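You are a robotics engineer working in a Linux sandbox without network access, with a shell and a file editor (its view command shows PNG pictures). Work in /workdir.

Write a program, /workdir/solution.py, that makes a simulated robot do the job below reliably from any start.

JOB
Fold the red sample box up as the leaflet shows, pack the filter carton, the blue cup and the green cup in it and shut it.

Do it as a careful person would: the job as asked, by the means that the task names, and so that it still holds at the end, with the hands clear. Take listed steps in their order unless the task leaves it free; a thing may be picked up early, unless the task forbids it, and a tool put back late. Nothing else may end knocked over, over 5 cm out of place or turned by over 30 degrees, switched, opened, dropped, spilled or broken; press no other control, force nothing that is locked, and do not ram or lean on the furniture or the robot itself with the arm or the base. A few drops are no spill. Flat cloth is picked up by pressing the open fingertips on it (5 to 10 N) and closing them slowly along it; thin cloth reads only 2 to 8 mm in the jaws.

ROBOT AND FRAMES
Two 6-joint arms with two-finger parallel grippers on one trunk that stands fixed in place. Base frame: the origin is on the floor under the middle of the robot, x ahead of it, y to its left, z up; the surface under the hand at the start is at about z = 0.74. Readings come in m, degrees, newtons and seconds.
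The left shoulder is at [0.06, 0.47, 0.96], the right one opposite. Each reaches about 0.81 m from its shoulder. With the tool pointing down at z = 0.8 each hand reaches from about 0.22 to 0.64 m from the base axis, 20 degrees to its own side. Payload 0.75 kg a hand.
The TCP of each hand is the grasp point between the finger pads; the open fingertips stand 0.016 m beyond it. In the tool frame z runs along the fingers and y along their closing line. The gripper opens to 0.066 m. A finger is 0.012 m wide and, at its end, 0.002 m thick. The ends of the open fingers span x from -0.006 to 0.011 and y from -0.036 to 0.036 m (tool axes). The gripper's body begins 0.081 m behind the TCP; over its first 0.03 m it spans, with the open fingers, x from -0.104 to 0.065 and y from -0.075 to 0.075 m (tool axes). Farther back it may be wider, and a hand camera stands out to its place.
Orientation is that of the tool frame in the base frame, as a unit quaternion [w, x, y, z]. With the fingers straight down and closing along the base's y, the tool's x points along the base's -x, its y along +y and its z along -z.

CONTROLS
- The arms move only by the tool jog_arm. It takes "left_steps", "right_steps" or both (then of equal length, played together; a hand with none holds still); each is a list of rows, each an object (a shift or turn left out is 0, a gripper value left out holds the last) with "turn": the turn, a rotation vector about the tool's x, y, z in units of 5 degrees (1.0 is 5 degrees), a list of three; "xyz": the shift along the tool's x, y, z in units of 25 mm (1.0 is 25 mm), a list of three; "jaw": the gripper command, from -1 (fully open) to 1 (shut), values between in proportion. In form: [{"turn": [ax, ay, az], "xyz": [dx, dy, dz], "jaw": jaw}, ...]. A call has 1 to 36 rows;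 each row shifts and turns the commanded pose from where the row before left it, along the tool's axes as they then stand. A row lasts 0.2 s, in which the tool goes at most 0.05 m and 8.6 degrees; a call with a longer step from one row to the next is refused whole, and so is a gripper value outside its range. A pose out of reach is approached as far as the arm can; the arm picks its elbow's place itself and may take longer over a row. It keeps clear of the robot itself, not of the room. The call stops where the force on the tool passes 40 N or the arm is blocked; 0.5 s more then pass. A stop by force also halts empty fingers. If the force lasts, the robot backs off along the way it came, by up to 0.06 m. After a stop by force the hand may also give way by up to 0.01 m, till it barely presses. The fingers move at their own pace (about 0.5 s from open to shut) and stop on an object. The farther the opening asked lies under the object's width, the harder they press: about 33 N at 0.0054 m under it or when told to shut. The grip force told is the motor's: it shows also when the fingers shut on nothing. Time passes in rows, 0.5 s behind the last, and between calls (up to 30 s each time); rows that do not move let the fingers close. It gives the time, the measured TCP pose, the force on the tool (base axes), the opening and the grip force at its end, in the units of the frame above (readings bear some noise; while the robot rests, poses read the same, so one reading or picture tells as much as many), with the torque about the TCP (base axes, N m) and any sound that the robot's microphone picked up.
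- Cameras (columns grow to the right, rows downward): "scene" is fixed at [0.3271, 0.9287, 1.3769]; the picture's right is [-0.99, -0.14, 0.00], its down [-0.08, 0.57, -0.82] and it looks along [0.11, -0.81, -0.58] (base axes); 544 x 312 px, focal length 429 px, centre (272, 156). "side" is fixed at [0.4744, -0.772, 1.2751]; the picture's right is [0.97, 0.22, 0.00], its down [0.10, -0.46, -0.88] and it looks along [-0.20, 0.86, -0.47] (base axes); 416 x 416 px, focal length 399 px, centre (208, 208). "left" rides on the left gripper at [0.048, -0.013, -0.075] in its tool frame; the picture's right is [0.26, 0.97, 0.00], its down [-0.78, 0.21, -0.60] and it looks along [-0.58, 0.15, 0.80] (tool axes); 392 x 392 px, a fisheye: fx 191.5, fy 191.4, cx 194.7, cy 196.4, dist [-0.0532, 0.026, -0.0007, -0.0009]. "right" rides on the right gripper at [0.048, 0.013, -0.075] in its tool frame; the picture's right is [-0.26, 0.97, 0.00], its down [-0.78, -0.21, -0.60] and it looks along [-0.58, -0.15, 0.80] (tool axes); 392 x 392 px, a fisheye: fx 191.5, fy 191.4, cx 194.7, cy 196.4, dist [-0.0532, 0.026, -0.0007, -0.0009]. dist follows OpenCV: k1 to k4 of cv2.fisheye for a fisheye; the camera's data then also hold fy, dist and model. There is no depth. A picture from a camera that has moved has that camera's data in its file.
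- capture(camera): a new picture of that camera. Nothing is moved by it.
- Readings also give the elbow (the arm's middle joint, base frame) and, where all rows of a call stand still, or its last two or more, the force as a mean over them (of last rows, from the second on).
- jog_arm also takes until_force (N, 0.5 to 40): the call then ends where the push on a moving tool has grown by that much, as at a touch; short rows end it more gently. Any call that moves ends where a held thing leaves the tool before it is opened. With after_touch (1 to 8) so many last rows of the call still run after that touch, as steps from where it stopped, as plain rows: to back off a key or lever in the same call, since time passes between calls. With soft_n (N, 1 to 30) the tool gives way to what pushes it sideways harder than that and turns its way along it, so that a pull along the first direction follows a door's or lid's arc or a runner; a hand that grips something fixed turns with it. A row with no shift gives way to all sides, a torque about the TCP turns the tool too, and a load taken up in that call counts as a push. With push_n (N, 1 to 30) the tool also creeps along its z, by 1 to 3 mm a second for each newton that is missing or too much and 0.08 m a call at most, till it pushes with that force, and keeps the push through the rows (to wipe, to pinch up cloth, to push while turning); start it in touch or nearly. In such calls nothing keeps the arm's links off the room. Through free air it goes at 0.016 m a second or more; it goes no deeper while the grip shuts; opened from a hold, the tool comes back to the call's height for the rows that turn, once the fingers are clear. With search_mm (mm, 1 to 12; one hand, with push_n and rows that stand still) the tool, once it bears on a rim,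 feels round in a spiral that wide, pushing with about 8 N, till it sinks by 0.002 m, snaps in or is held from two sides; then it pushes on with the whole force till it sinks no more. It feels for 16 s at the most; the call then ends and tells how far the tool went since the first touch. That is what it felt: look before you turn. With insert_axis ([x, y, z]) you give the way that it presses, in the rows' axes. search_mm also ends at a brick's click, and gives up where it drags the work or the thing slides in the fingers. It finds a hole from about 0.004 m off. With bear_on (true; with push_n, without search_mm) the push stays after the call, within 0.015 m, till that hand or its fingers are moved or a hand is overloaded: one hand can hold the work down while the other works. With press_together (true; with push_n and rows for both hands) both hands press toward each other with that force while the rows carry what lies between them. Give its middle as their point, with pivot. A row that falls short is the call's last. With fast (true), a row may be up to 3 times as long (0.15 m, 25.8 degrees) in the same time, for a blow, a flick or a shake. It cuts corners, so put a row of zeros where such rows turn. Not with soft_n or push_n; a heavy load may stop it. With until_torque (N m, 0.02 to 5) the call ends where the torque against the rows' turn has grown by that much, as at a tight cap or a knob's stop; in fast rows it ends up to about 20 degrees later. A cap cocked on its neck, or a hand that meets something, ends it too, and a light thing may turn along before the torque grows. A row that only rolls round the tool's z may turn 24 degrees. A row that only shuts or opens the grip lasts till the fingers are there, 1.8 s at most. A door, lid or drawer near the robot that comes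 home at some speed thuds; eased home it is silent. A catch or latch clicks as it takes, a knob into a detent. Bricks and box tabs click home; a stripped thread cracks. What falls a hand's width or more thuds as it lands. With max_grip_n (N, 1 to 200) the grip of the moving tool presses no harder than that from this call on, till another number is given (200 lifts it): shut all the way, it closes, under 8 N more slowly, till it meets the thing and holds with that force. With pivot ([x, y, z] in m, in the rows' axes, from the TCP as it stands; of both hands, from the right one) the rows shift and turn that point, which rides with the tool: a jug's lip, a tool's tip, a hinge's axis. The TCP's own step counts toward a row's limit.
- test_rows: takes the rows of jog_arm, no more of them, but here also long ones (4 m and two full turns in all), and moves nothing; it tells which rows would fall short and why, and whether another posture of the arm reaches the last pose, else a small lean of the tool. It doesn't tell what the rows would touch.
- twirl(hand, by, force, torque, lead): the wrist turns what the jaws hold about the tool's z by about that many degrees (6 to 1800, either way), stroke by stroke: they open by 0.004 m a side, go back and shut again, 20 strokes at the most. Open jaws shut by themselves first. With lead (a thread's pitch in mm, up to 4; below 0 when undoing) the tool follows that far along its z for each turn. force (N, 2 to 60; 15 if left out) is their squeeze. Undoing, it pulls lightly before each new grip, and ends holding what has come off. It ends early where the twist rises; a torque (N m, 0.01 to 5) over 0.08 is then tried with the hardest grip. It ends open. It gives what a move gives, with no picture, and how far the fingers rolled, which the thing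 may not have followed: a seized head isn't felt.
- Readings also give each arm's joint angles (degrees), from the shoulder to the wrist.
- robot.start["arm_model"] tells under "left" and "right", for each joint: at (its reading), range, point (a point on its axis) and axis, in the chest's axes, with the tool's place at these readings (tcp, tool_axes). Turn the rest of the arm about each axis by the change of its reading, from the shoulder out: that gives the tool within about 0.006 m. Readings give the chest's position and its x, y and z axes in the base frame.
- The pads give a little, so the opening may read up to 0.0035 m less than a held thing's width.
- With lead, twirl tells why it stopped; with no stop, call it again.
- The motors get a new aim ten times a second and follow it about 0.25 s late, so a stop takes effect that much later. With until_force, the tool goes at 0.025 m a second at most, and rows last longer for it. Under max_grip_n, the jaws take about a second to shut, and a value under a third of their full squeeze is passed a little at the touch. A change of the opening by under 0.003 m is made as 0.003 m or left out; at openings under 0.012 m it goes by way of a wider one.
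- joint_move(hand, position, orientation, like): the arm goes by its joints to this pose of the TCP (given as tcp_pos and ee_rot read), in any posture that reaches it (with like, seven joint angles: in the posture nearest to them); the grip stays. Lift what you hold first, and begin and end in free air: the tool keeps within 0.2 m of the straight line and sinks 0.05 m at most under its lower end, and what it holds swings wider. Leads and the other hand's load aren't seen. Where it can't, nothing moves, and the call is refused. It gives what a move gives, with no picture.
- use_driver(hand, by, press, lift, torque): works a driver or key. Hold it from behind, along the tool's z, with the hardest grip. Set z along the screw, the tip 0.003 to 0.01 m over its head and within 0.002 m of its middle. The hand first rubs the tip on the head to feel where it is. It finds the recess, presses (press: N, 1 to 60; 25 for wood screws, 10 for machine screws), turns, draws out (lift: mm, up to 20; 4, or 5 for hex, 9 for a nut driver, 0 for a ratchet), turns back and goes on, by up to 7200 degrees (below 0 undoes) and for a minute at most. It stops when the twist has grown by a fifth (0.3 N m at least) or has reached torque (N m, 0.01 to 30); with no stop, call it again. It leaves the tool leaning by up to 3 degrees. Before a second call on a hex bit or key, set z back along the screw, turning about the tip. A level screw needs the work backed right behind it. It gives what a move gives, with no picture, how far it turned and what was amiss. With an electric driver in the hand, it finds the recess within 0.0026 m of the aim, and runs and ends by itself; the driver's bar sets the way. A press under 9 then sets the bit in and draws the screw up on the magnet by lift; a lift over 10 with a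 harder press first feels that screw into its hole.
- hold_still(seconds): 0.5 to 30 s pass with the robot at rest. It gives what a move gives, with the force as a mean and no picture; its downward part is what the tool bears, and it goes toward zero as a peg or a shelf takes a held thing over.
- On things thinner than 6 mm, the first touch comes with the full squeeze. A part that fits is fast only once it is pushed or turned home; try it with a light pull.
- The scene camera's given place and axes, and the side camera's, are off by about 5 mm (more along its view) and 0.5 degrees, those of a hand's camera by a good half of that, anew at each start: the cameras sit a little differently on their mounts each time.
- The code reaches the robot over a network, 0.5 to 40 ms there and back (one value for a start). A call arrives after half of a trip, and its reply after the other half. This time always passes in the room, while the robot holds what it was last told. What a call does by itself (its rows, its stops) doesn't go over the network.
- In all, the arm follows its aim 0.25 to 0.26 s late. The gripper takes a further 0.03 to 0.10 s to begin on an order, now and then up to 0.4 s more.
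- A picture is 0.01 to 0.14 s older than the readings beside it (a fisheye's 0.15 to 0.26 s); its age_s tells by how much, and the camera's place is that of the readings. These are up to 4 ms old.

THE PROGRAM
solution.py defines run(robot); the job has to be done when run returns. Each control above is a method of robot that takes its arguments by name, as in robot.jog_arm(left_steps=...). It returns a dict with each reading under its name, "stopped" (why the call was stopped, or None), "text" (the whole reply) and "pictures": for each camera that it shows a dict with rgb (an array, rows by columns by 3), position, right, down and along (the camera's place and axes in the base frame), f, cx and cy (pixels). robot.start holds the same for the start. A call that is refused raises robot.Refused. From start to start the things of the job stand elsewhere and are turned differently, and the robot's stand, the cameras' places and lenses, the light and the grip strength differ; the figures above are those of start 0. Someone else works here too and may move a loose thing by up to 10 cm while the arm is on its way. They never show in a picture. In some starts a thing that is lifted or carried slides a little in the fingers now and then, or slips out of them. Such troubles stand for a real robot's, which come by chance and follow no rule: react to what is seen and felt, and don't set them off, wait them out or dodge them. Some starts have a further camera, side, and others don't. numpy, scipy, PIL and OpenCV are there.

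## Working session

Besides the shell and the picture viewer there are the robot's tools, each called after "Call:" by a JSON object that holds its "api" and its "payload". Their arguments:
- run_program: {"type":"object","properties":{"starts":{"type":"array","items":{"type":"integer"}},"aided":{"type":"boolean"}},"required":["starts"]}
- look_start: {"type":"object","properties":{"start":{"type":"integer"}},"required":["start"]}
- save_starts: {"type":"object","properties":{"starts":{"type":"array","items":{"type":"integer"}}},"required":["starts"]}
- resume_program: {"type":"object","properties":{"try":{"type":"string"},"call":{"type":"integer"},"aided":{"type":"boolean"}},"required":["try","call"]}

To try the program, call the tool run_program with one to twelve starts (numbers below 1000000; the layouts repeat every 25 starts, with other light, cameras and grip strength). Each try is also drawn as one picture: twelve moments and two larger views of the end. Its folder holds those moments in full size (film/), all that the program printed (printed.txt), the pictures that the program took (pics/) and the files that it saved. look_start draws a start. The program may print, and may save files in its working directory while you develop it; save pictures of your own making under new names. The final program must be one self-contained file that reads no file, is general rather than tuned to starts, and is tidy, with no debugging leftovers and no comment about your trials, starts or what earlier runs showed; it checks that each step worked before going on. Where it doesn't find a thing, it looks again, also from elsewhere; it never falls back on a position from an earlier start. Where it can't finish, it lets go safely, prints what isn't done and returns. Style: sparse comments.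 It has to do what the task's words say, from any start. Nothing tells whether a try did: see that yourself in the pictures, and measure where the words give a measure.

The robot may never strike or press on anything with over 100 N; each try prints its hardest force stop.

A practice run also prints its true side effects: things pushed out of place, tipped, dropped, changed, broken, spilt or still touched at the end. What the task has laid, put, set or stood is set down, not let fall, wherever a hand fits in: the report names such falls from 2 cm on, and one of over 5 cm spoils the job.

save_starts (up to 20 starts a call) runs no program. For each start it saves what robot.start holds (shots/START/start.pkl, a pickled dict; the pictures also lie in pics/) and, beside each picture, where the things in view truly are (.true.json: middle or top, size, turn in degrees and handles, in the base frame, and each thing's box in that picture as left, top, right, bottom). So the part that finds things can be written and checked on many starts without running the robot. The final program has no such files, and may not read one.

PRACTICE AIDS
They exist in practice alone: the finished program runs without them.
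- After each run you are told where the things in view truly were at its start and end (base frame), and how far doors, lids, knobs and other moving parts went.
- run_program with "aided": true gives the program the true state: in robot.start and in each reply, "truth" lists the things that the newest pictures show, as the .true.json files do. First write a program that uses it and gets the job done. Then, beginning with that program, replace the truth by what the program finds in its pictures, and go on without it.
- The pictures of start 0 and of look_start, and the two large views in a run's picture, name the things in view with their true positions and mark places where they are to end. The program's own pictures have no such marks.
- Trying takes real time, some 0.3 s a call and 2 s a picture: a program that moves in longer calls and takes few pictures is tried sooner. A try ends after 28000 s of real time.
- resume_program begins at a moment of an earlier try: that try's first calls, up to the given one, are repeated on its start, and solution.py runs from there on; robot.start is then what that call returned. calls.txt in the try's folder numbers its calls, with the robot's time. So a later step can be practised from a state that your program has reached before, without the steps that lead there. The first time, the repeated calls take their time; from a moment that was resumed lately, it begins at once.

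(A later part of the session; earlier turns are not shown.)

```bash
cd /workdir && ls && wc -l src/*.py && ./Q 083
```

```text
L
Q
R
S
__pycache__
ed.py
final.py
go
log.txt
mk
mk.py
off.py
old
pics
runs
shots
show.py
solution.py
src
start0
t10.py
t11.py
t12.py
t13.py
t14.py
t15.py
t16.py
t17.py
t18.py
t19.py
t20.py
t21.py
t22.py
t23.py
t24.py
t25.py
t26.py
t27.py
t28.py
t29.py
t30.py
t31.py
t32.py
t33.py
t34.py
t35.py
t36.py
t37.py
t38.py
t39.py
t40.py
t41.py
t42.py
t43.py
t44.py
t45.py
t46.py
t47.py
t48.py
t49.py
t7.py
t8.py
t9.py
tl.py
v
vt.py
x1.py
x10.py
x11.py
x2.py
x3.py
x4.py
x5.py
x6.py
x7.py
x8.py
x9.py
  178 src/a_base.py
  123 src/b_box.py
   66 src/b_items.py
  189 src/c_arm.py
   41 src/d_map.py
  179 src/d_track.py
  335 src/e_robot.py
  656 src/g_job.py
  104 src/z_dev.py
 1871 total
== 083_start1 END 432 744.1 real 451
 | 25 | 41  70/2/1 91/8/7 92/19/13 91/36/13 91/56/13 88/76/13 85/94/13 88/96/16 88/95/26 88/96/42 88/97/47 88/97/54 88/97/59 pinched:90/71/109 CLICK eased:90/88/92 done:89/89/90 
== 083_start31 END 506 823.9 real 482
 | 25 51 | 24 46  70/2/2 91/8/7 92/20/13 92/34/13 92/55/13 89/71/16 89/79/18 91/74/38 90/79/46 88/82/56 88/81/64 88/81/72 88/81/77 pinched:90/71/109 CLICK eased:90/86/93 done:90/89/90 
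== 083_start33 END 596 991.9 real 628
  S4 TROUBLE the side is too low for a finger
  S10 TROUBLE stopped in row 2 (left hand): the force on the tool passed its limit at 40 N (the readings are f
 | 40 58 | 40  70/2/2 91/8/6 92/17/13 92/32/13 91/53/13 91/55/11 91/55/11 67/55/11 80/32/2 87/38/4 87/48/7 90/57/12 86/78/13 85/93/13 85/90/25 88/97/28 88/98/38 88/98/43 88/98/49 89/98/58 pinched:89/83/81 CLICK eased:90/85/94 done:90/88/91 
== 083_start34 END 525 908.2 real 561
  S4 TROUBLE stopped in row 1 (right hand): the force on the tool passed its limit at 40 N (the readings are f
  S6 NOT DONE
 | 25 0! 50 | 40  70/2/2 91/9/7 92/20/13 91/36/13 91/54/13 88/78/13 88/92/13 88/98/17 88/98/27 88/98/43 88/98/52 88/98/58 88/98/61 pinched:88/88/74 CLICK eased:90/89/90 done:89/90/89 
== 083_start37 END 483 794.0 real 486
 | 25 56 | 41  70/2/2 91/9/7 91/21/13 91/35/13 91/58/13 87/79/13 89/80/16 91/74/38 91/77/49 88/81/61 88/81/72 88/81/77 88/81/82 pinched:90/71/110 CLICK eased:90/83/96 done:89/86/93 
== 083_start38 END 483 787.9 real 465
 | 25 48 | 41  70/2/2 91/8/6 94/15/12 94/30/12 94/52/12 94/57/21 93/50/38 93/50/42 92/49/46 92/34/69 91/29/78 91/21/89 88/52/96 pinched:90/59/120 eased:90/69/106 CLICK eased:90/82/97 done:89/83/96 
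== 083_start5 END 466 771.1 real 459
 | 16 47 | 40  70/2/1 91/8/6 92/18/13 92/34/13 91/55/13 87/76/13 88/80/16 91/75/35 90/79/47 88/82/59 88/82/69 88/82/73 88/83/78 pinched:90/71/109 CLICK eased:90/88/92 done:90/89/90 
== 083_start7 END 538 846.4 real 542
  S5 TROUBLE stopped in row 1 (right hand): the force on the tool passed its limit at 40 N (the readings are f
 | 17 48 | 0! 40  70/2/2 91/8/7 92/20/13 92/34/13 92/56/13 87/74/17 88/69/32 90/63/54 87/65/65 87/64/78 87/63/84 88/63/89 88/63/94 pinched:90/67/113 eased:90/70/104 CLICK eased:90/82/97 done:89/87/92 
```

```bash
cd /workdir && cat src/g_job.py
```

```text
# ---------------------------------------------------------------- ways of touching the box

LEANS = (-50, -75, -25, -100), (15, 25, 35, 45), (0, 90, -90)


def fingers(finger, gap):
    return np.vstack([finger_points(f, gap, 2) for f in ((finger,) if finger else (1, -1))])


def resting(point, R, finger=0, gap=0.0):
    """The way in which a fingertip stands on a level face at the point."""
    way = Way(point, R, tip(finger, gap), gap=gap)
    way.tcp[2] += point[2] - (way.tcp + fingers(finger, gap) @ R.T)[:, 2].min()
    return way


class Handling(Eyes):
    def turned(self, azimuth, tilt, roll=0, side=1):
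        return tool(self.box.pose[2] + azimuth * side, tilt, roll * side)

    def against(self, name, angles, R, finger, gap, reach, slide=0.0, push=0.0):
        """The way in which a finger pushes on the outer face of a panel, or (push below 0) stays that far off it."""
        turn, shift = self.box.frames(angles)[name]
        point = self.box.point(name, reach, slide, -CARD / 2, angles)
        way = Way(point, R, tip(finger, gap), turn[:, 2] * max(push, 0), float(gap))
        flat, outline = (way.tcp + fingers(finger, way.gap) @ R.T - shift) @ turn, PANELS[name][3]
        over = ((flat[:, :2] > outline.min(0)) & (flat[:, :2] < outline.max(0))).all(1)
        way.tcp -= turn[:, 2] * (flat[over, 2].max(initial=0) + max(-push, 0))
        return way

    def pinching(self, name, angles, reach, slide, lean, flip, above=0.0):
        """The way in which the jaws straddle a panel, pointing at its crease (lean 0) or along it (90)."""
        turn, way = self.box.frames(angles)[name][0], PANELS[name][2]
        c, s = cos_sin(lean)
        y, z = turn[:, 2] * flip, -turn @ (way * c + abs(np.cross(way, Z)) * s)
        return Way(self.box.point(name, reach, slide, above, angles), np.c_[np.cross(y, z), y, z], tip(0, 0))

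    def wedge(self, back, lid, reach, turn, gap):
        """The way in which one fingertip bears on the lid while the jaws, turned off its plane, span the flap."""
        angles = {'back': back, 'lid': lid}
        outward, _, inward = self.box.frames(angles)['lid'][0].T
        c, s = cos_sin(turn)
        y = inward * c + outward * s
        z = rot(y * -15) @ (inward * s - outward * c)
        return Way(self.box.point('lid', reach, -30, -CARD / 2, angles), np.c_[np.cross(y, z), y, z],
                   vec(4.5, -gap / 2, 16.2), gap=float(gap))

    def side_grip(self):
        return self.pinching(('side', -1), {}, 28, 0, 0, -1)

    def front_grip(self):
        return self.pinching('front', {'front': 90}, 15, 50, 0, 1, 2.8)

    def pressing(self, arm, spots, beside=(), moves=(np.zeros(3),), leans=LEANS):
        """The way to press on one of the spots that leaves most room, also after these changes of the box's pose."""
        def plan(spot, azimuth, tilt, roll):
            R = tool(azimuth * arm.side, tilt, roll * arm.side)
            return [resting(Box(*self.box.pose + move).world(*spot), R) for move in moves]
        return plan(*self.choose(arm, plan, spots, *leans, beside=beside, clear=True))[0]

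    def press(self, arm, way, force):
        arm.holding, self.holder = way, arm
        if way.point[2] < TABLE + 20:
            self.travel(arm, way.shifted(Z * 65))
            self.check()
        else:
            self.travel(arm, way.shifted(Z * 25))
        self.move({arm: [way.shifted(Z * 3)]}, 10)
        self.settle(arm, 1.5)
        self.move({arm: [way.shifted(0, -Z * force)]}, 3)

    def release(self, *arms, height=40):
        ways = {arm: Way(*arm.pose(arm.aim)) for arm in arms}
        self.move({arm: [way, way.shifted(height * Z)] for arm, way in ways.items()}, 8)

    def clamp(self, arm, target, *unsure, depth=40, thick=1.8, gap=30.0):
        """Takes a panel between the jaws; target gives the way for the box as last seen."""
        for _ in range(3):
            before = target()
            before.gap = gap
            self.travel(arm, before.shifted(-depth * before.R[:, 2]))
            self.check(*unsure)
            way = target()
            if np.linalg.norm(way.tcp - before.tcp) < 15:
                break
        self.move({arm: [way.shifted((8 - depth) * way.R[:, 2]), way]}, 8)
        self.settle(arm)
        self.grip(arm, 0)
        self.say('clamped', arm)
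        if abs(arm.width - thick) > 1.3:
            raise Failed('the jaws missed the card')

    def unclamp(self, arm, depth=40, lean=0):
        self.grip(arm, 24)
        p, R = arm.pose(arm.aim)
        self.move({arm: [Way(p - depth * R[:, 2], rot(self.box.R @ Y * lean) @ R)]})

    def slide(self, arm, grip, pose):
        """Slides the box to the pose by the wall in the jaws."""
        start, ways, self.holder = self.box.pose, [], arm
        for t in np.linspace(0, 1, 6)[1:]:
            self.box.pose = start + (pose - start) * t
            ways.append(grip())
        self.move({arm: ways}, 8)
        self.settle(arm)
        self.move({arm: [ways[-1].shifted(0, -5 * Z)]})
        self.look()


# ---------------------------------------------------------------- the job

# Where the box is worked on: within both arms' reach, with the lid turned away from the leaflet.
FOR_SIDES, FOR_EARS, FOR_FRONT = vec(327, -124, -3), vec(327, -106, 0), vec(376, -90, -30)
FOR_BACK, FOR_FAR_WING, FOR_FLAP = vec(335, -40, -50), vec(305, -30, -78), vec(345, -40, -38)
FOR_PACKING, FOR_LID = vec(332, -12, -17), vec(390, -50, -40)
ASIDE = {'left': ((340, 300), (310, 340), (380, 310)), 'right': ((320, -490), (410, -510), (490, -520), (310, -560))}
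PLACES = {'filter carton': (12, 45), 'blue cup': (-10, -2), 'green cup': (11, -53)}
# front wall, its tool's azimuth and tilt, reach and slide on the inner wall
RAISING = ((12, -90, 50, 26, 75), (25, -80, 45, 28, 72), (40, -60, 38, 30, 66), (55, -40, 30, 33, 58),
           (70, -20, 24, 36, 50), (80, 0, 20, 37, 44), (90, 0, 20, 37, 44))
# front wall, wall top, inner wall, tool's tilt, opening, reach, push
ROLLING = ((70, 2, 2, 20, 54, 40, 2), (90, 9, 8, 20, 60, 40, 6), (90, 22, 12, 26, 60, 40, 6), (86, 42, 14, 33, 60, 39, 5),
           (84, 62, 16, 33, 60, 39, 4), (80, 80, 18, 33, 60, 39, 4), (80, 88, 20, 28, 60, 40, 4), (84, 89, 26, 19, 54, 41, 4),
           (87, 90, 32, 10, 48, 42, 4), (90, 95, 42, 0, 43, 43, 3), (90, 95, 50, 0, 38, 43, 3), (90, 95, 58, 0, 33, 43, 3),
           (90, 95, 64, 0, 28, 43, 3))


class Job(Handling):
    def lies_at(self, pose, within):
        return (abs(self.box.pose - pose) < within).all()

    def drag_blank(self):
        change = FOR_SIDES - self.box.pose
        moves = [change * share for share in ((0, 0, 0), (0, 0.5, 0.5), (0.3, 1, 1), (1, 1, 1))]
        ways = {}
        for arm in self.arms:
            self.park(arm)
        for arm in self.arms:
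            spots = [(x, y * arm.side, CARD) for x, y in ((0, 110), (45, 110), (90, 110), (-45, 110), (135, 65), (0, 50), (-100, 55))]
            spots = [spot for spot in spots if self.box.distance(self.box.world(spot)) < 1][:4]
            ways[arm] = self.pressing(arm, spots, list(ways.values()), moves)
            self.travel(arm, ways[arm].shifted(30 * Z))
        self.check()
        self.move({arm: [way.shifted(3 * Z), way.shifted(0, -9 * Z)] for arm, way in ways.items()}, 5)
        paths = {}
        for arm, way in ways.items():
            points = np.array([Box(*self.box.pose + move).world(self.box.local(way.point)) for move in moves])
            paths[arm] = [Way(b, way.R, way.at, 5 * unit(b - a) - 9 * Z) for a, b in zip(points, points[1:])]
        self.move(paths, 8)
        self.move({arm: [path[-1].shifted(path[-1].point - arm.where(path[-1].at), path[-1].push)]
                   for arm, path in paths.items()}, 4)
        self.box.pose = FOR_SIDES.copy()
        self.say('dragged', *self.arms)
        self.release(*self.arms, height=60)
        self.look()

    def hold_side(self, pose):
        self.park(self.left)
        self.clamp(self.right, self.side_grip, ('side', -1))
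        self.slide(self.right, self.side_grip, pose)

    def fetch(self, pose, within):
        if not self.lies_at(pose, within):
            self.hold_side(pose)
            self.unclamp(self.right)

    def sweeping(self, arm, start):
        name, R = ('side', arm.side), self.turned(-90, 20, -90, arm.side)
        return [self.against(name, {name: a}, R, arm.side, 40, np.interp(a, (20, 60), (44, 40)), push=5)
                for a in (*np.linspace(start, 129, 8), 132, 135, 138, 141)]

    def prising(self, name, slide, flip):
        """Ways in which one fingertip stands just inside a crease, and the jaws span the flat panel and turn it up."""
        _, at, way, _ = PANELS[name]
        outward = self.box.R @ way
        level = np.c_[np.cross(outward * flip, -Z), outward * flip, -Z]
        foot = self.box.world(at + abs(np.cross(way, Z)) * slide - 4 * way + Z * CARD / 2)
        return [Way(foot, rot(np.cross(outward, Z) * turn) @ level, vec(5, -flip * 29, 16.2), gap=56.0)
                for turn in (-2.8, -2, -1, 1, 4, 8, 13, 22, 37)]

    def prise(self, name):
        """Lifts a side off the table by the friction of a finger on its cut edge."""
        arm = self.right
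        option = self.choose(arm, lambda *o: self.prising(name, *o), (0, -25, 25), (1, -1))
        self.park(self.left)
        self.travel(arm, self.prising(name, *option)[0].shifted(25 * Z))
        self.check()
        ways = self.prising(name, *option)
        self.move({arm: [ways[0].shifted(4 * Z)]}, 6)
        self.settle(arm)
        self.move({arm: [ways[0].shifted(0, -19 * Z)]}, 3)
        self.say('pressed', arm)
        self.grip(arm, 0, 17)
        self.say('spanned', arm)
        for way, force in zip(ways[1:], (19, 19, 19, 19, 19, 18, 16, 16)):
            way.gap = None
            self.move({arm: [way.shifted(0, -force * Z)]})
            self.say('prising', arm)
            if arm.width < 40:
                break
        else:
            self.wait(6)
        self.move({arm: [way.shifted(0, -8 * Z)]})
        self.grip(arm, 62)
        self.move({arm: [way, way.shifted(-55 * way.R[:, 2])]})
        self.box.angles[name] = 20.0
        self.look(name)
        self.say('prised')

    def fold_side(self, arm):
        name, other = ('side', arm.side), self.other(arm)
        for least in (16, 9, 9):
            if not self.lies_at(FOR_SIDES, (25, 35, 12)):
                self.drag_blank()
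            if self.box.angles[name] < least:
                self.prise(name)
        if self.box.angles[name] < 9:
            raise Failed('the side slipped off the fingertip')
        self.park(arm)
        spots = [(0, y * other.side, CARD) for y in (30, 45, 15)]
        self.press(other, self.pressing(other, spots, self.sweeping(arm, 20)[::2] + self.sweeping(arm, 20)[-1:]), 15)
        self.travel(arm, self.sweeping(arm, max(self.box.angles[name], 19))[0].shifted(self.box.R @ Y * 18 * arm.side))
        self.check(name)
        if self.box.angles[name] < 11:
            raise Failed('the side is too low for a finger')
        ways = self.sweeping(arm, max(self.box.angles[name] - 3, 14))
        self.move({arm: ways[:-4]}, 5)
        for way in ways[-4:]:
            if np.linalg.norm(arm.force) < 28:
                self.move({arm: [way]}, 5)
        self.say('over', arm)
        self.wait(10)
        self.move({arm: [self.against(name, {name: a}, ways[0].R, arm.side, ways[0].gap, reach, push=push)
                         for a, reach, push in ((120, 40, 0), (100, 40, 0), (80, 40, -8), (80, 80, -10))]}, 8)
        self.release(other, height=60)
        self.box.angles[name] = 79.0
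        self.look(name)

    def ear_twisting(self, name, lean, flip):
        return [self.pinching(name, {name: a}, 38, 3 * name[1], lean * name[1], flip)
                for a in np.linspace(self.box.angles[name], 146, 9)]

    def fold_ear(self, name):
        arm, other = self.arms[::name[1]]
        roomy = self.room_distance(Box(*FOR_EARS).world(RIM)).min() > 15
        self.fetch(FOR_EARS if roomy else FOR_SIDES, (10, 12, 5) if roomy else (6, 6, 3))
        option = self.choose(arm, lambda *o: self.ear_twisting(name, *o)[::2], (105, 90, 75, 118), (1, -1))
        far = 1 if name[0] == 'front ear' else -1
        spots = [(x, y * other.side, CARD) for x, y in ((0, 20), (0, 50), (110 * far, 10), (130, 75))]
        hold = self.pressing(other, spots, self.ear_twisting(name, *option)[::2])
        self.park(arm)
        self.press(other, hold, 15)
        self.clamp(arm, lambda: self.ear_twisting(name, *option)[0], ('side', name[1]), name)
        ways = self.ear_twisting(name, *option)
        self.move({arm: ways[1:]})
        self.say('over', arm, other)
        self.wait(10)
        self.move({arm: ways[-2:-5:-1]})
        self.unclamp(arm)
        self.release(other, height=60)
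        self.box.angles[name] = 85.0
        self.look(name, ('side', name[1]))

    def raising(self):
        return [self.against('inner', {'front': front, 'top': 3, 'inner': 3}, self.turned(azimuth, tilt, -90), 1, OPEN,
                             reach, slide, 3) for front, azimuth, tilt, reach, slide in RAISING]

    def rolling(self, stops=ROLLING):
        return [self.against('inner', {'front': front, 'top': top, 'inner': inner}, self.turned(0, tilt, -90), -1, gap,
                             reach, 44, push) for front, top, inner, tilt, gap, reach, push in stops]

    def hold_base(self):
        spots = [(x, y, CARD) for x, y in ((25, -40), (10, -40), (25, -25), (35, -55))]
        self.press(self.right, self.pressing(self.right, spots, self.raising()[::3] + self.rolling()[::3]), 17)

    def under_front(self):
        return resting(self.box.world(-145, 74, 3), self.turned(-90, 50, -90), 1, OPEN)

    def raise_front(self):
        """The right hand tips the box, so that a left finger gets under the front wall and can push it up."""
        left, right, box = self.left, self.right, self.box
        self.hold_side(FOR_FRONT)
        outside = box.R @ Y * 30 + 3 * Z
        self.travel(left, self.under_front().shifted(outside + 20 * Z))
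        self.look()
        level = Way(*right.pose(right.aim))
        self.move({left: [self.under_front().shifted(outside)], right: [level.swung(box.world(272, 0, 0), box.R @ Y * 4.5)]}, 5)
        self.settle(left, 1.5)
        self.move({left: [self.under_front()]}, 5)
        self.move({right: [level]}, 5)
        self.unclamp(right)
        self.say('under', left)
        self.hold_base()
        self.look()
        self.move({left: self.raising()}, 5)
        self.say('raised', left, right)
        self.wait(3)
        self.move({left: [self.against('inner', {'front': front}, self.turned(0, 20, -90), 1, OPEN, reach, 44, push)
                          for front, reach, push in ((70, 37, 0), (52, 40, -8), (52, 75, -8))]})
        box.angles['front'] = 52.0
        self.look('front')

    def roll_in(self):
        """Rolls the inner wall over and pinches it to the front wall."""
        left, right, box = self.left, self.right, self.box
< truncated lines 308-355 >
        self.release(right, height=70)
        self.press_in()
        self.unclamp(left, 60)
        box.angles.update({'front': 90, 'top': 88, 'inner': 91, ('side', 1): 89, ('side', -1): 89,
                           ('front ear', 1): 90, ('front ear', -1): 90})
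        self.park(right)
        self.look('front')
        if 'click' not in self.sounds:
            raise Failed('the tabs did not click')

    def hold_front(self, pose):
        if self.left.width > 12:
            self.clamp(self.left, self.front_grip, depth=55, thick=8.3)
        self.slide(self.left, self.front_grip, pose)

    def back_raising(self, lean, flip):
        ways = [self.pinching('flap', {'back': back}, 24, -45, lean, flip) for back in (0, 10, 20, 30, 45, 60, 75, 90)]
        return self.pitched(ways)

    def pitched(self, ways):
        hinge = self.box.world(-65.5, 0, 0)
        return [way.swung(hinge, self.box.R @ Y * -pitch) for way, pitch in zip(ways, (16, 12, 6, 0, 0, 0, 0, 0))]

    def raise_back(self):
        """The left hand tips the box, so that the right can take the flap and swing the back wall up by it."""
        left, right = self.left, self.right
        self.hold_front(FOR_BACK)
        option = self.choose(right, self.back_raising, (-30, -45, -15), (1, -1), beside=[self.front_grip()])
        start = self.back_raising(*option)[0]
        start.gap = 56.0
        self.travel(right, start.shifted(-40 * start.R[:, 2]))
        self.look('back')
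        ways, holds = self.back_raising(*option), self.pitched([Way(*left.pose(left.aim))] * 8)
        self.move({left: holds[:1]})
        self.move({right: ways[:1]}, 8)
        self.grip(right, 0)
        self.say('clamped', right)
        self.move({left: holds[1:], right: ways[1:]}, 10)
        self.say('up', right)
        self.wait(8)
        self.move({right: ways[-2:-4:-1]})
        self.unclamp(right)
        self.box.angles['back'] = 40.0
        self.look('back')

    def wing_twisting(self, side, lean, flip, back):
        name, start = ('wing', side), self.box.angles['back']
        return [self.pinching(name, {name: a, 'back': start + (back - start) * min(a / 80, 1)}, 36, 30, lean, flip)
                for a in np.linspace(self.box.angles[name], 145, 9)]

    def fold_wing(self, side):
        name, right = ('wing', side), self.right
        self.park(right)
        self.hold_front(FOR_BACK if side < 0 else FOR_FAR_WING)
        option = self.choose(right, lambda *o: self.wing_twisting(side, *o), (60, 70), (1, -1), (55, 70, 88),
                             beside=[self.front_grip()])
        self.clamp(right, lambda: self.wing_twisting(side, *option)[0], 'back', name, gap=54.0)
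        ways = self.wing_twisting(side, *option)
        self.move({right: ways[1:]})
        self.say('over', right)
        self.wait(12)
        self.move({right: ways[-2:-5:-1]})
        self.unclamp(right)
        self.box.angles[name] = 85.0
        self.look('back', name)

    def flap_twisting(self, lean, flip):
        back, lid, flap = (self.box.angles[name] for name in ('back', 'lid', 'flap'))
        return [self.pinching('flap', {'back': back + (30 - back) * t, 'lid': lid, 'flap': flap + (118 - flap) * t},
                              24, -30, lean, flip) for t in np.linspace(0, 1, 7)]

    def fold_flap(self):
        right = self.right
        self.park(right)
        self.hold_front(FOR_FLAP)
        option = self.choose(right, self.flap_twisting, (-30, -45, -15), (1, -1), beside=[self.front_grip()])
        self.clamp(right, lambda: self.flap_twisting(*option)[0], 'back', 'flap', gap=54.0)
        ways = self.flap_twisting(*option)
        self.move({right: ways[1:]})
        self.say('over', right)
        self.wait(8)
        self.move({right: ways[-2:-4:-1]})
        self.unclamp(right)
        self.box.angles['flap'] = 65.0
        self.look('back', 'flap')

    def wedging(self):
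        back, lid = self.box.angles['back'], self.box.angles['lid']
        start = self.wedge(back, lid, 100, 0, OPEN)
        off = start.R[:, 1] * -8
        return [start.shifted(off - 45 * start.R[:, 2]), start.shifted(off), start,
                self.wedge(max(back, 60), max(lid, 4), 102, 22, OPEN), self.wedge(78, max(lid, 7), 105, 44, 60)]

    def lid_pressing(self, lid, push, azimuth, tilt, roll, slide):
        return self.against('lid', {'back': 90, 'lid': lid}, self.turned(azimuth, tilt, roll), 0, 0, 80, slide, push)

    def carry_lid(self):
        """The right hand squeezes flap and lid to a wedge and carries it over, till the flap is behind the front wall."""
        left, right, box = self.left, self.right, self.box
        self.park(right)
        self.hold_front(FOR_LID)
        self.travel(right, self.wedging()[0])
        self.check('back', 'flap')
        self.move({right: self.wedging()[1:]}, 6)
        lid = max(box.angles['lid'], 7)
        self.move({right: [self.wedge(78, lid, *stop) for stop in
                           ((105, 44, 44), (102, 38, 39), (99, 31, 34), (96, 24, 28), (93, 18, 22))]}, 1.5, 2)
        self.say('wedged', right)
        self.move({right: [self.wedge(88, max(lid, 16), 93, 18, 22)]}, 6)
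        self.unclamp(left, 50, -14)
        box.angles.update(back=88, lid=max(lid, 16), flap=130)
        self.park(left)
        self.say('alone', right)
        self.move({right: [self.wedge(90, lid, 93, 18, 22) for lid in (30, 45, 60, 76)]}, 6)
        self.settle(right)
        self.say('down', right)
        box.angles.update(back=90, lid=76)

    def shut(self):
        """The left hand takes the lid over from the right and presses it home till its crease has settled."""
        left, right, box = self.left, self.right, self.box
        wedge, self.items = [], {}
        if box.angles['back'] + box.angles['lid'] < 160:
            self.carry_lid()
            wedge = [Way(*right.pose(right.aim), gap=28.0)]
            wedge.append(wedge[0].shifted(-45 * wedge[0].R[:, 2]))
        option = self.choose(left, lambda *o: [self.lid_pressing(a, 0, *o) for a in (72, 90)],
                             (-70, -90, -110), (40, 30), (0, 90, -90), (50, 62), beside=wedge)
        self.travel(left, self.lid_pressing(box.angles['lid'], -30, *option))
        self.check('lid')
        self.move({left: [self.lid_pressing(box.angles['lid'], push, *option) for push in (0, 3)]}, 5)
        if wedge:
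            self.grip(right, 28)
            self.move({right: wedge[1:]}, 5)
        self.say('let go', left)
        self.move({left: [self.lid_pressing(a, 2, *option) for a in (86, 91)]}, 3)
        self.settle(left)
        box.angles.update(lid=90, flap=90)
        self.park(right)
        self.wait(12)
        self.say('home', left)
        self.release(left)
        self.park(left)
        self.look('back', 'lid')

    def arm_for(self, name):
        return self.right if self.items[name].round else self.left

    def carrying(self, name, spot, heading, turn, tilt, lean):
        """The ways over an item, round it, and with it set down on the spot."""
        arm, item = self.arm_for(name), self.items[name]
        facing = np.degrees(np.arctan2(*(item.pose[:2] - shoulder(arm.side)[:2])[::-1]))
        azimuth = turn + (facing if item.round else item.pose[2] + 180 * round((facing - item.pose[2]) / 180))
        up, R, width = 7 if item.round else 12 + abs(lean) / 4, rot(X * lean) @ tool(0, tilt), item.size[1]
        start = Way(item.place + Z * up, rz(azimuth) @ R, tip(0, 0), gap=min(width + 22, OPEN))
        end = Way(spot + Z * (up + 1), rz(heading) @ R, tip(0, 0), gap=width + (4 if item.round else 8 + abs(lean) / 3))
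        return [start.shifted(-55 * start.R[:, 2]), start, end]

    def pick_up(self, name, spot, headings):
        """Grips an item in a way in which it can be set down on the spot, the tool facing one of the headings."""
        arm, item = self.arm_for(name), self.items[name]
        plan = functools.partial(self.carrying, name, spot)
        turns, leans = ((0, 30, -30, 60, -60, 90, -90), (0,)) if item.round else ((0, 180), (0, 12, -12, 22, -22))
        for _ in range(4):
            self.in_hand = name
            option = self.choose(arm, plan, headings, turns, (0, 15, -15, 30, -30, 42), leans, enough=15)
            self.in_hand = None
            before = plan(*option)[0]
            self.travel(arm, before)
            self.look()
            above, start, end = plan(*option)
            if np.linalg.norm(above.tcp - before.tcp) < 12 and np.linalg.norm(rotvec(above.R @ before.R.T)) < 12:
                break
        if item.error > 4:
            item.pose = None
            raise Failed(f'the {name} is not under the hand')
        self.move({arm: [above.shifted(10 * start.R[:, 2]), start]}, 8)
        self.settle(arm)
        self.grip(arm, 0, 10)
        self.say('got', arm)
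        if not -14 < arm.width - item.size[1] < 3 + abs(option[-1]) / 3:
            raise Failed(f'the jaws missed the {name}')
        arm.carrying, self.in_hand, start.gap = True, name, None
        return start, end

    def carry(self, name, start, end):
        """Carries the item in the jaws low over the table, till it hangs over the end."""
        arm, item = self.arm_for(name), self.items[name]
        path = np.linspace(start.point, end.point, 30)
        lift = LIFT if all(o.distance(path).min() > 55 for o in self.items.values() if o is not item) else 42
        self.move({arm: [start.shifted(lift * Z), end.shifted(lift * Z), end.shifted(LIFT * Z)]}, 14)
        self.settle(arm)
        item.pose = np.r_[end.point[:2], item.pose[2] + rotvec(end.R @ start.R.T)[2]]

    def set_down(self, name, end, opening):
        arm, item = self.arm_for(name), self.items[name]
        self.move({arm: [end]}, 6, 1)
        self.say('down', arm)
        arm.carrying, self.in_hand, item.pose = False, None, None
        self.grip(arm, opening)
        self.move({arm: [end.shifted(-65 * end.R[:, 2])]})
        self.grip(arm, OPEN)
        self.look()

    def is_aside(self, name):
        item = self.items[name]
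        if item.pose is None:
            return False
        x, y, _ = item.pose
        return y < max(-495, min(-450, -450 - (x - 400))) if item.round else y > 260 and x < 410

    def put_aside(self, name):
        arm, others = self.arm_for(name), [self.box] + [item for n, item in self.items.items() if n != name]
        spots = sorted(ASIDE[arm.name], key=lambda spot: -min(50, *(o.distance(vec(*spot, TABLE)) for o in others)))
        start, end = self.pick_up(name, vec(*spots[0], TABLE), np.array([0, -40, 40, -80, 80]) * arm.side)
        opening, end.gap = end.gap, None
        self.carry(name, start, end)
        self.set_down(name, end, opening)

    def is_packed(self, name):
        item = self.items[name]
        return item.pose is not None and (abs(self.box.local(item.place)[:2]) < (45, 70)).all()

    def pack(self, name):
        arm, item, box = self.arm_for(name), self.items[name], self.box
        if self.left.width < 12 or not self.lies_at(FOR_PACKING, (25, 30, 15)):
            self.hold_front(FOR_PACKING)
            self.unclamp(self.left, 55)
        self.park(self.other(arm))
        self.look()
        (x, y), pose = PLACES[name], box.pose.copy()
        start, end = self.pick_up(name, box.world(x, y, CARD), pose[2] + (vec(90, -90) if item.round else vec(0, 180)))
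        opening, end.gap = end.gap, None
        beside = end.shifted(box.world(10, 165 * arm.side, 0) - Box(*pose).world(x, y, CARD))
        self.carry(name, start, beside)
        self.look()
        if not self.lies_at(pose, (14, 14, 7)):
            raise Failed('the box has moved')
        # The item may sit off the middle of the jaws.
        turn = 0 if item.round else (box.pose[2] - item.pose[2] + 90) % 180 - 90
        end = beside.swung(item.place, Z * turn).shifted(box.world(x, y, CARD) - item.place)
        log('in hand', item.place - beside.point, turn, item.error)
        self.move({arm: [beside.shifted(65 * Z), end.shifted(62 * Z), end.shifted(38 * Z)]}, 14)
        self.settle(arm)
        self.set_down(name, end, opening)

    def steps(self):
        """What is to be done, how to do it, how to tell that it is done, and the creases that it may change."""
        def beyond(name, angle):
            return lambda: self.box.angles[name] > angle
        call, hinges = functools.partial, ('back', 'lid', 'flap')
        for name in sorted(SIZES, key=lambda n: self.items[n].pose[1]):
            yield f'move the {name} aside', call(self.put_aside, name), call(self.is_aside, name), ()
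        yield 'bring the blank within reach', self.drag_blank, call(self.lies_at, FOR_SIDES, (10, 14, 5)), ()
        for arm in self.arms:
            side = 'side', arm.side
            yield f'fold the {arm.name} side', call(self.fold_side, arm), beyond(side, 70), (side,)
        for ear in (('back ear', 1), ('front ear', 1), ('back ear', -1), ('front ear', -1)):
            yield f'fold the {ear[0]}s', call(self.fold_ear, ear), beyond(ear, 72), (ear, ('side', ear[1]))
        yield 'lock the front wall', self.fold_front, beyond('front', 80), ('front', 'top', 'inner')
        yield 'raise the back wall', self.raise_back, beyond('back', 28), hinges
        for wing in (('wing', -1), ('wing', 1)):
            yield 'fold the wings', call(self.fold_wing, wing[1]), beyond(wing, 74), ('back', wing)
        yield 'fold the flap', self.fold_flap, beyond('flap', 50), hinges
        for name in [*SIZES] * 2:
            yield f'pack the {name}', call(self.pack, name), call(self.is_packed, name), ()
        yield 'shut the lid', self.shut, lambda: self.box.angles['back'] + self.box.angles['lid'] > 174, hinges

    def ensure(self, step, done, creases):
        """Does a step unless it is done; after trouble lets go, looks anew and tries again."""
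        reason = 'the step does not hold'
        for attempt in range(ATTEMPTS + 1):
            try:
                if attempt:
                    self.let_go()
                    self.inspect(creases)
                if not done() and attempt < ATTEMPTS:
                    step()
                if done():
                    return
                log('NOT DONE')
            except (Failed, self.robot.Refused) as trouble:
                reason = trouble
                log('TROUBLE', trouble)
        raise Failed(reason)


def run(robot):
    job, undone = Job(robot), ['find the blank and the things', 'fold, pack and shut the box']
    try:
        job.survey()
        steps = list(job.steps())
        while steps:
            undone = [step[0] for step in steps]
            job.ensure(*steps.pop(0)[1:])
    except (Failed, robot.Refused) as trouble:
        with contextlib.suppress(Failed, robot.Refused):
            job.let_go()
        print(f'Gave up ({trouble}). Not done:', '; '.join(dict.fromkeys(undone)))
    else:
        print('The box is folded, packed and shut.')
```

```bash
cd /workdir && sed -n 304,358p src/g_job.py
```

```text
    def roll_in(self):
        """Rolls the inner wall over and pinches it to the front wall."""
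        left, right, box = self.left, self.right, self.box
        front, top, inner = (box.angles[name] for name in ('front', 'top', 'inner'))
        stops = [(front, top, inner, 8, 50, 42, -7)]
        if top + inner > 25:
            # With the inner wall bent already, the other finger has to set the front wall upright.
            stops = [(front, top, inner, 30, 62, 42, -7), (max(front, 68), top, inner, 30, 58, 40, 2), (84, top, inner, 30, 56, 40, 2)]
        ways = self.rolling(stops + [stop for stop in ROLLING if stop[1] + stop[2] > top + inner or top + inner < 25])
        self.travel(left, ways[0].shifted(25 * Z))
        for way in ways:
            hold = 8 + 1.5 * np.linalg.norm(way.push)
            self.move({left: [way], right: [right.holding.shifted(0, -hold * Z - 0.7 * way.push * (1, 1, 0))]}, 4)
            self.say('roll', left, right)
        self.grip(left, 0)
        self.say('pinched', left, right)

    def rock(self):
        """Shears the pinched walls against each other, which drives the tabs down."""
        for tilt in (7, -2, 7, -2):
            way = Way(self.box.world(-65.6, 44, 9), self.turned(0, tilt, -90), tip(1, self.left.width), gap=0)
            self.move({self.left: [way]}, rest=2)
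            self.say('rock', *self.arms)

    def press_in(self):
        """Presses on the wall top, the fingertips' broad side across it, while the pinch is eased and rocked."""
        left, right, box = self.left, self.right, self.box
        box.angles.update(front=90, top=70, inner=110)
        spots, across = [(-59.5, y, 54) for y in (-60, -70, -50)], ((-90 - box.pose[2],), (20, 14, 26), (90, -90))
        self.press(right, self.pressing(right, spots, [Way(*left.pose(left.aim), gap=14.0)], leans=across), 22)
        for _ in range(4):
            self.say('pressed', left, right)
            self.grip(left, 14)
            self.say('eased', left, right)
            if 'click' in self.sounds:
                self.wait(8)
                break
            self.grip(left, 0)
            self.rock()
        self.release(right)

    def fold_front(self):
        left, right, box = self.left, self.right, self.box
        if box.angles['front'] < 43:
            self.raise_front()
        else:
            self.fetch(FOR_FRONT, (8, 15, 8))
            self.hold_base()
        self.sounds = ''
        self.roll_in()
        self.rock()
        self.release(right, height=70)
        self.press_in()
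        self.unclamp(left, 60)
```

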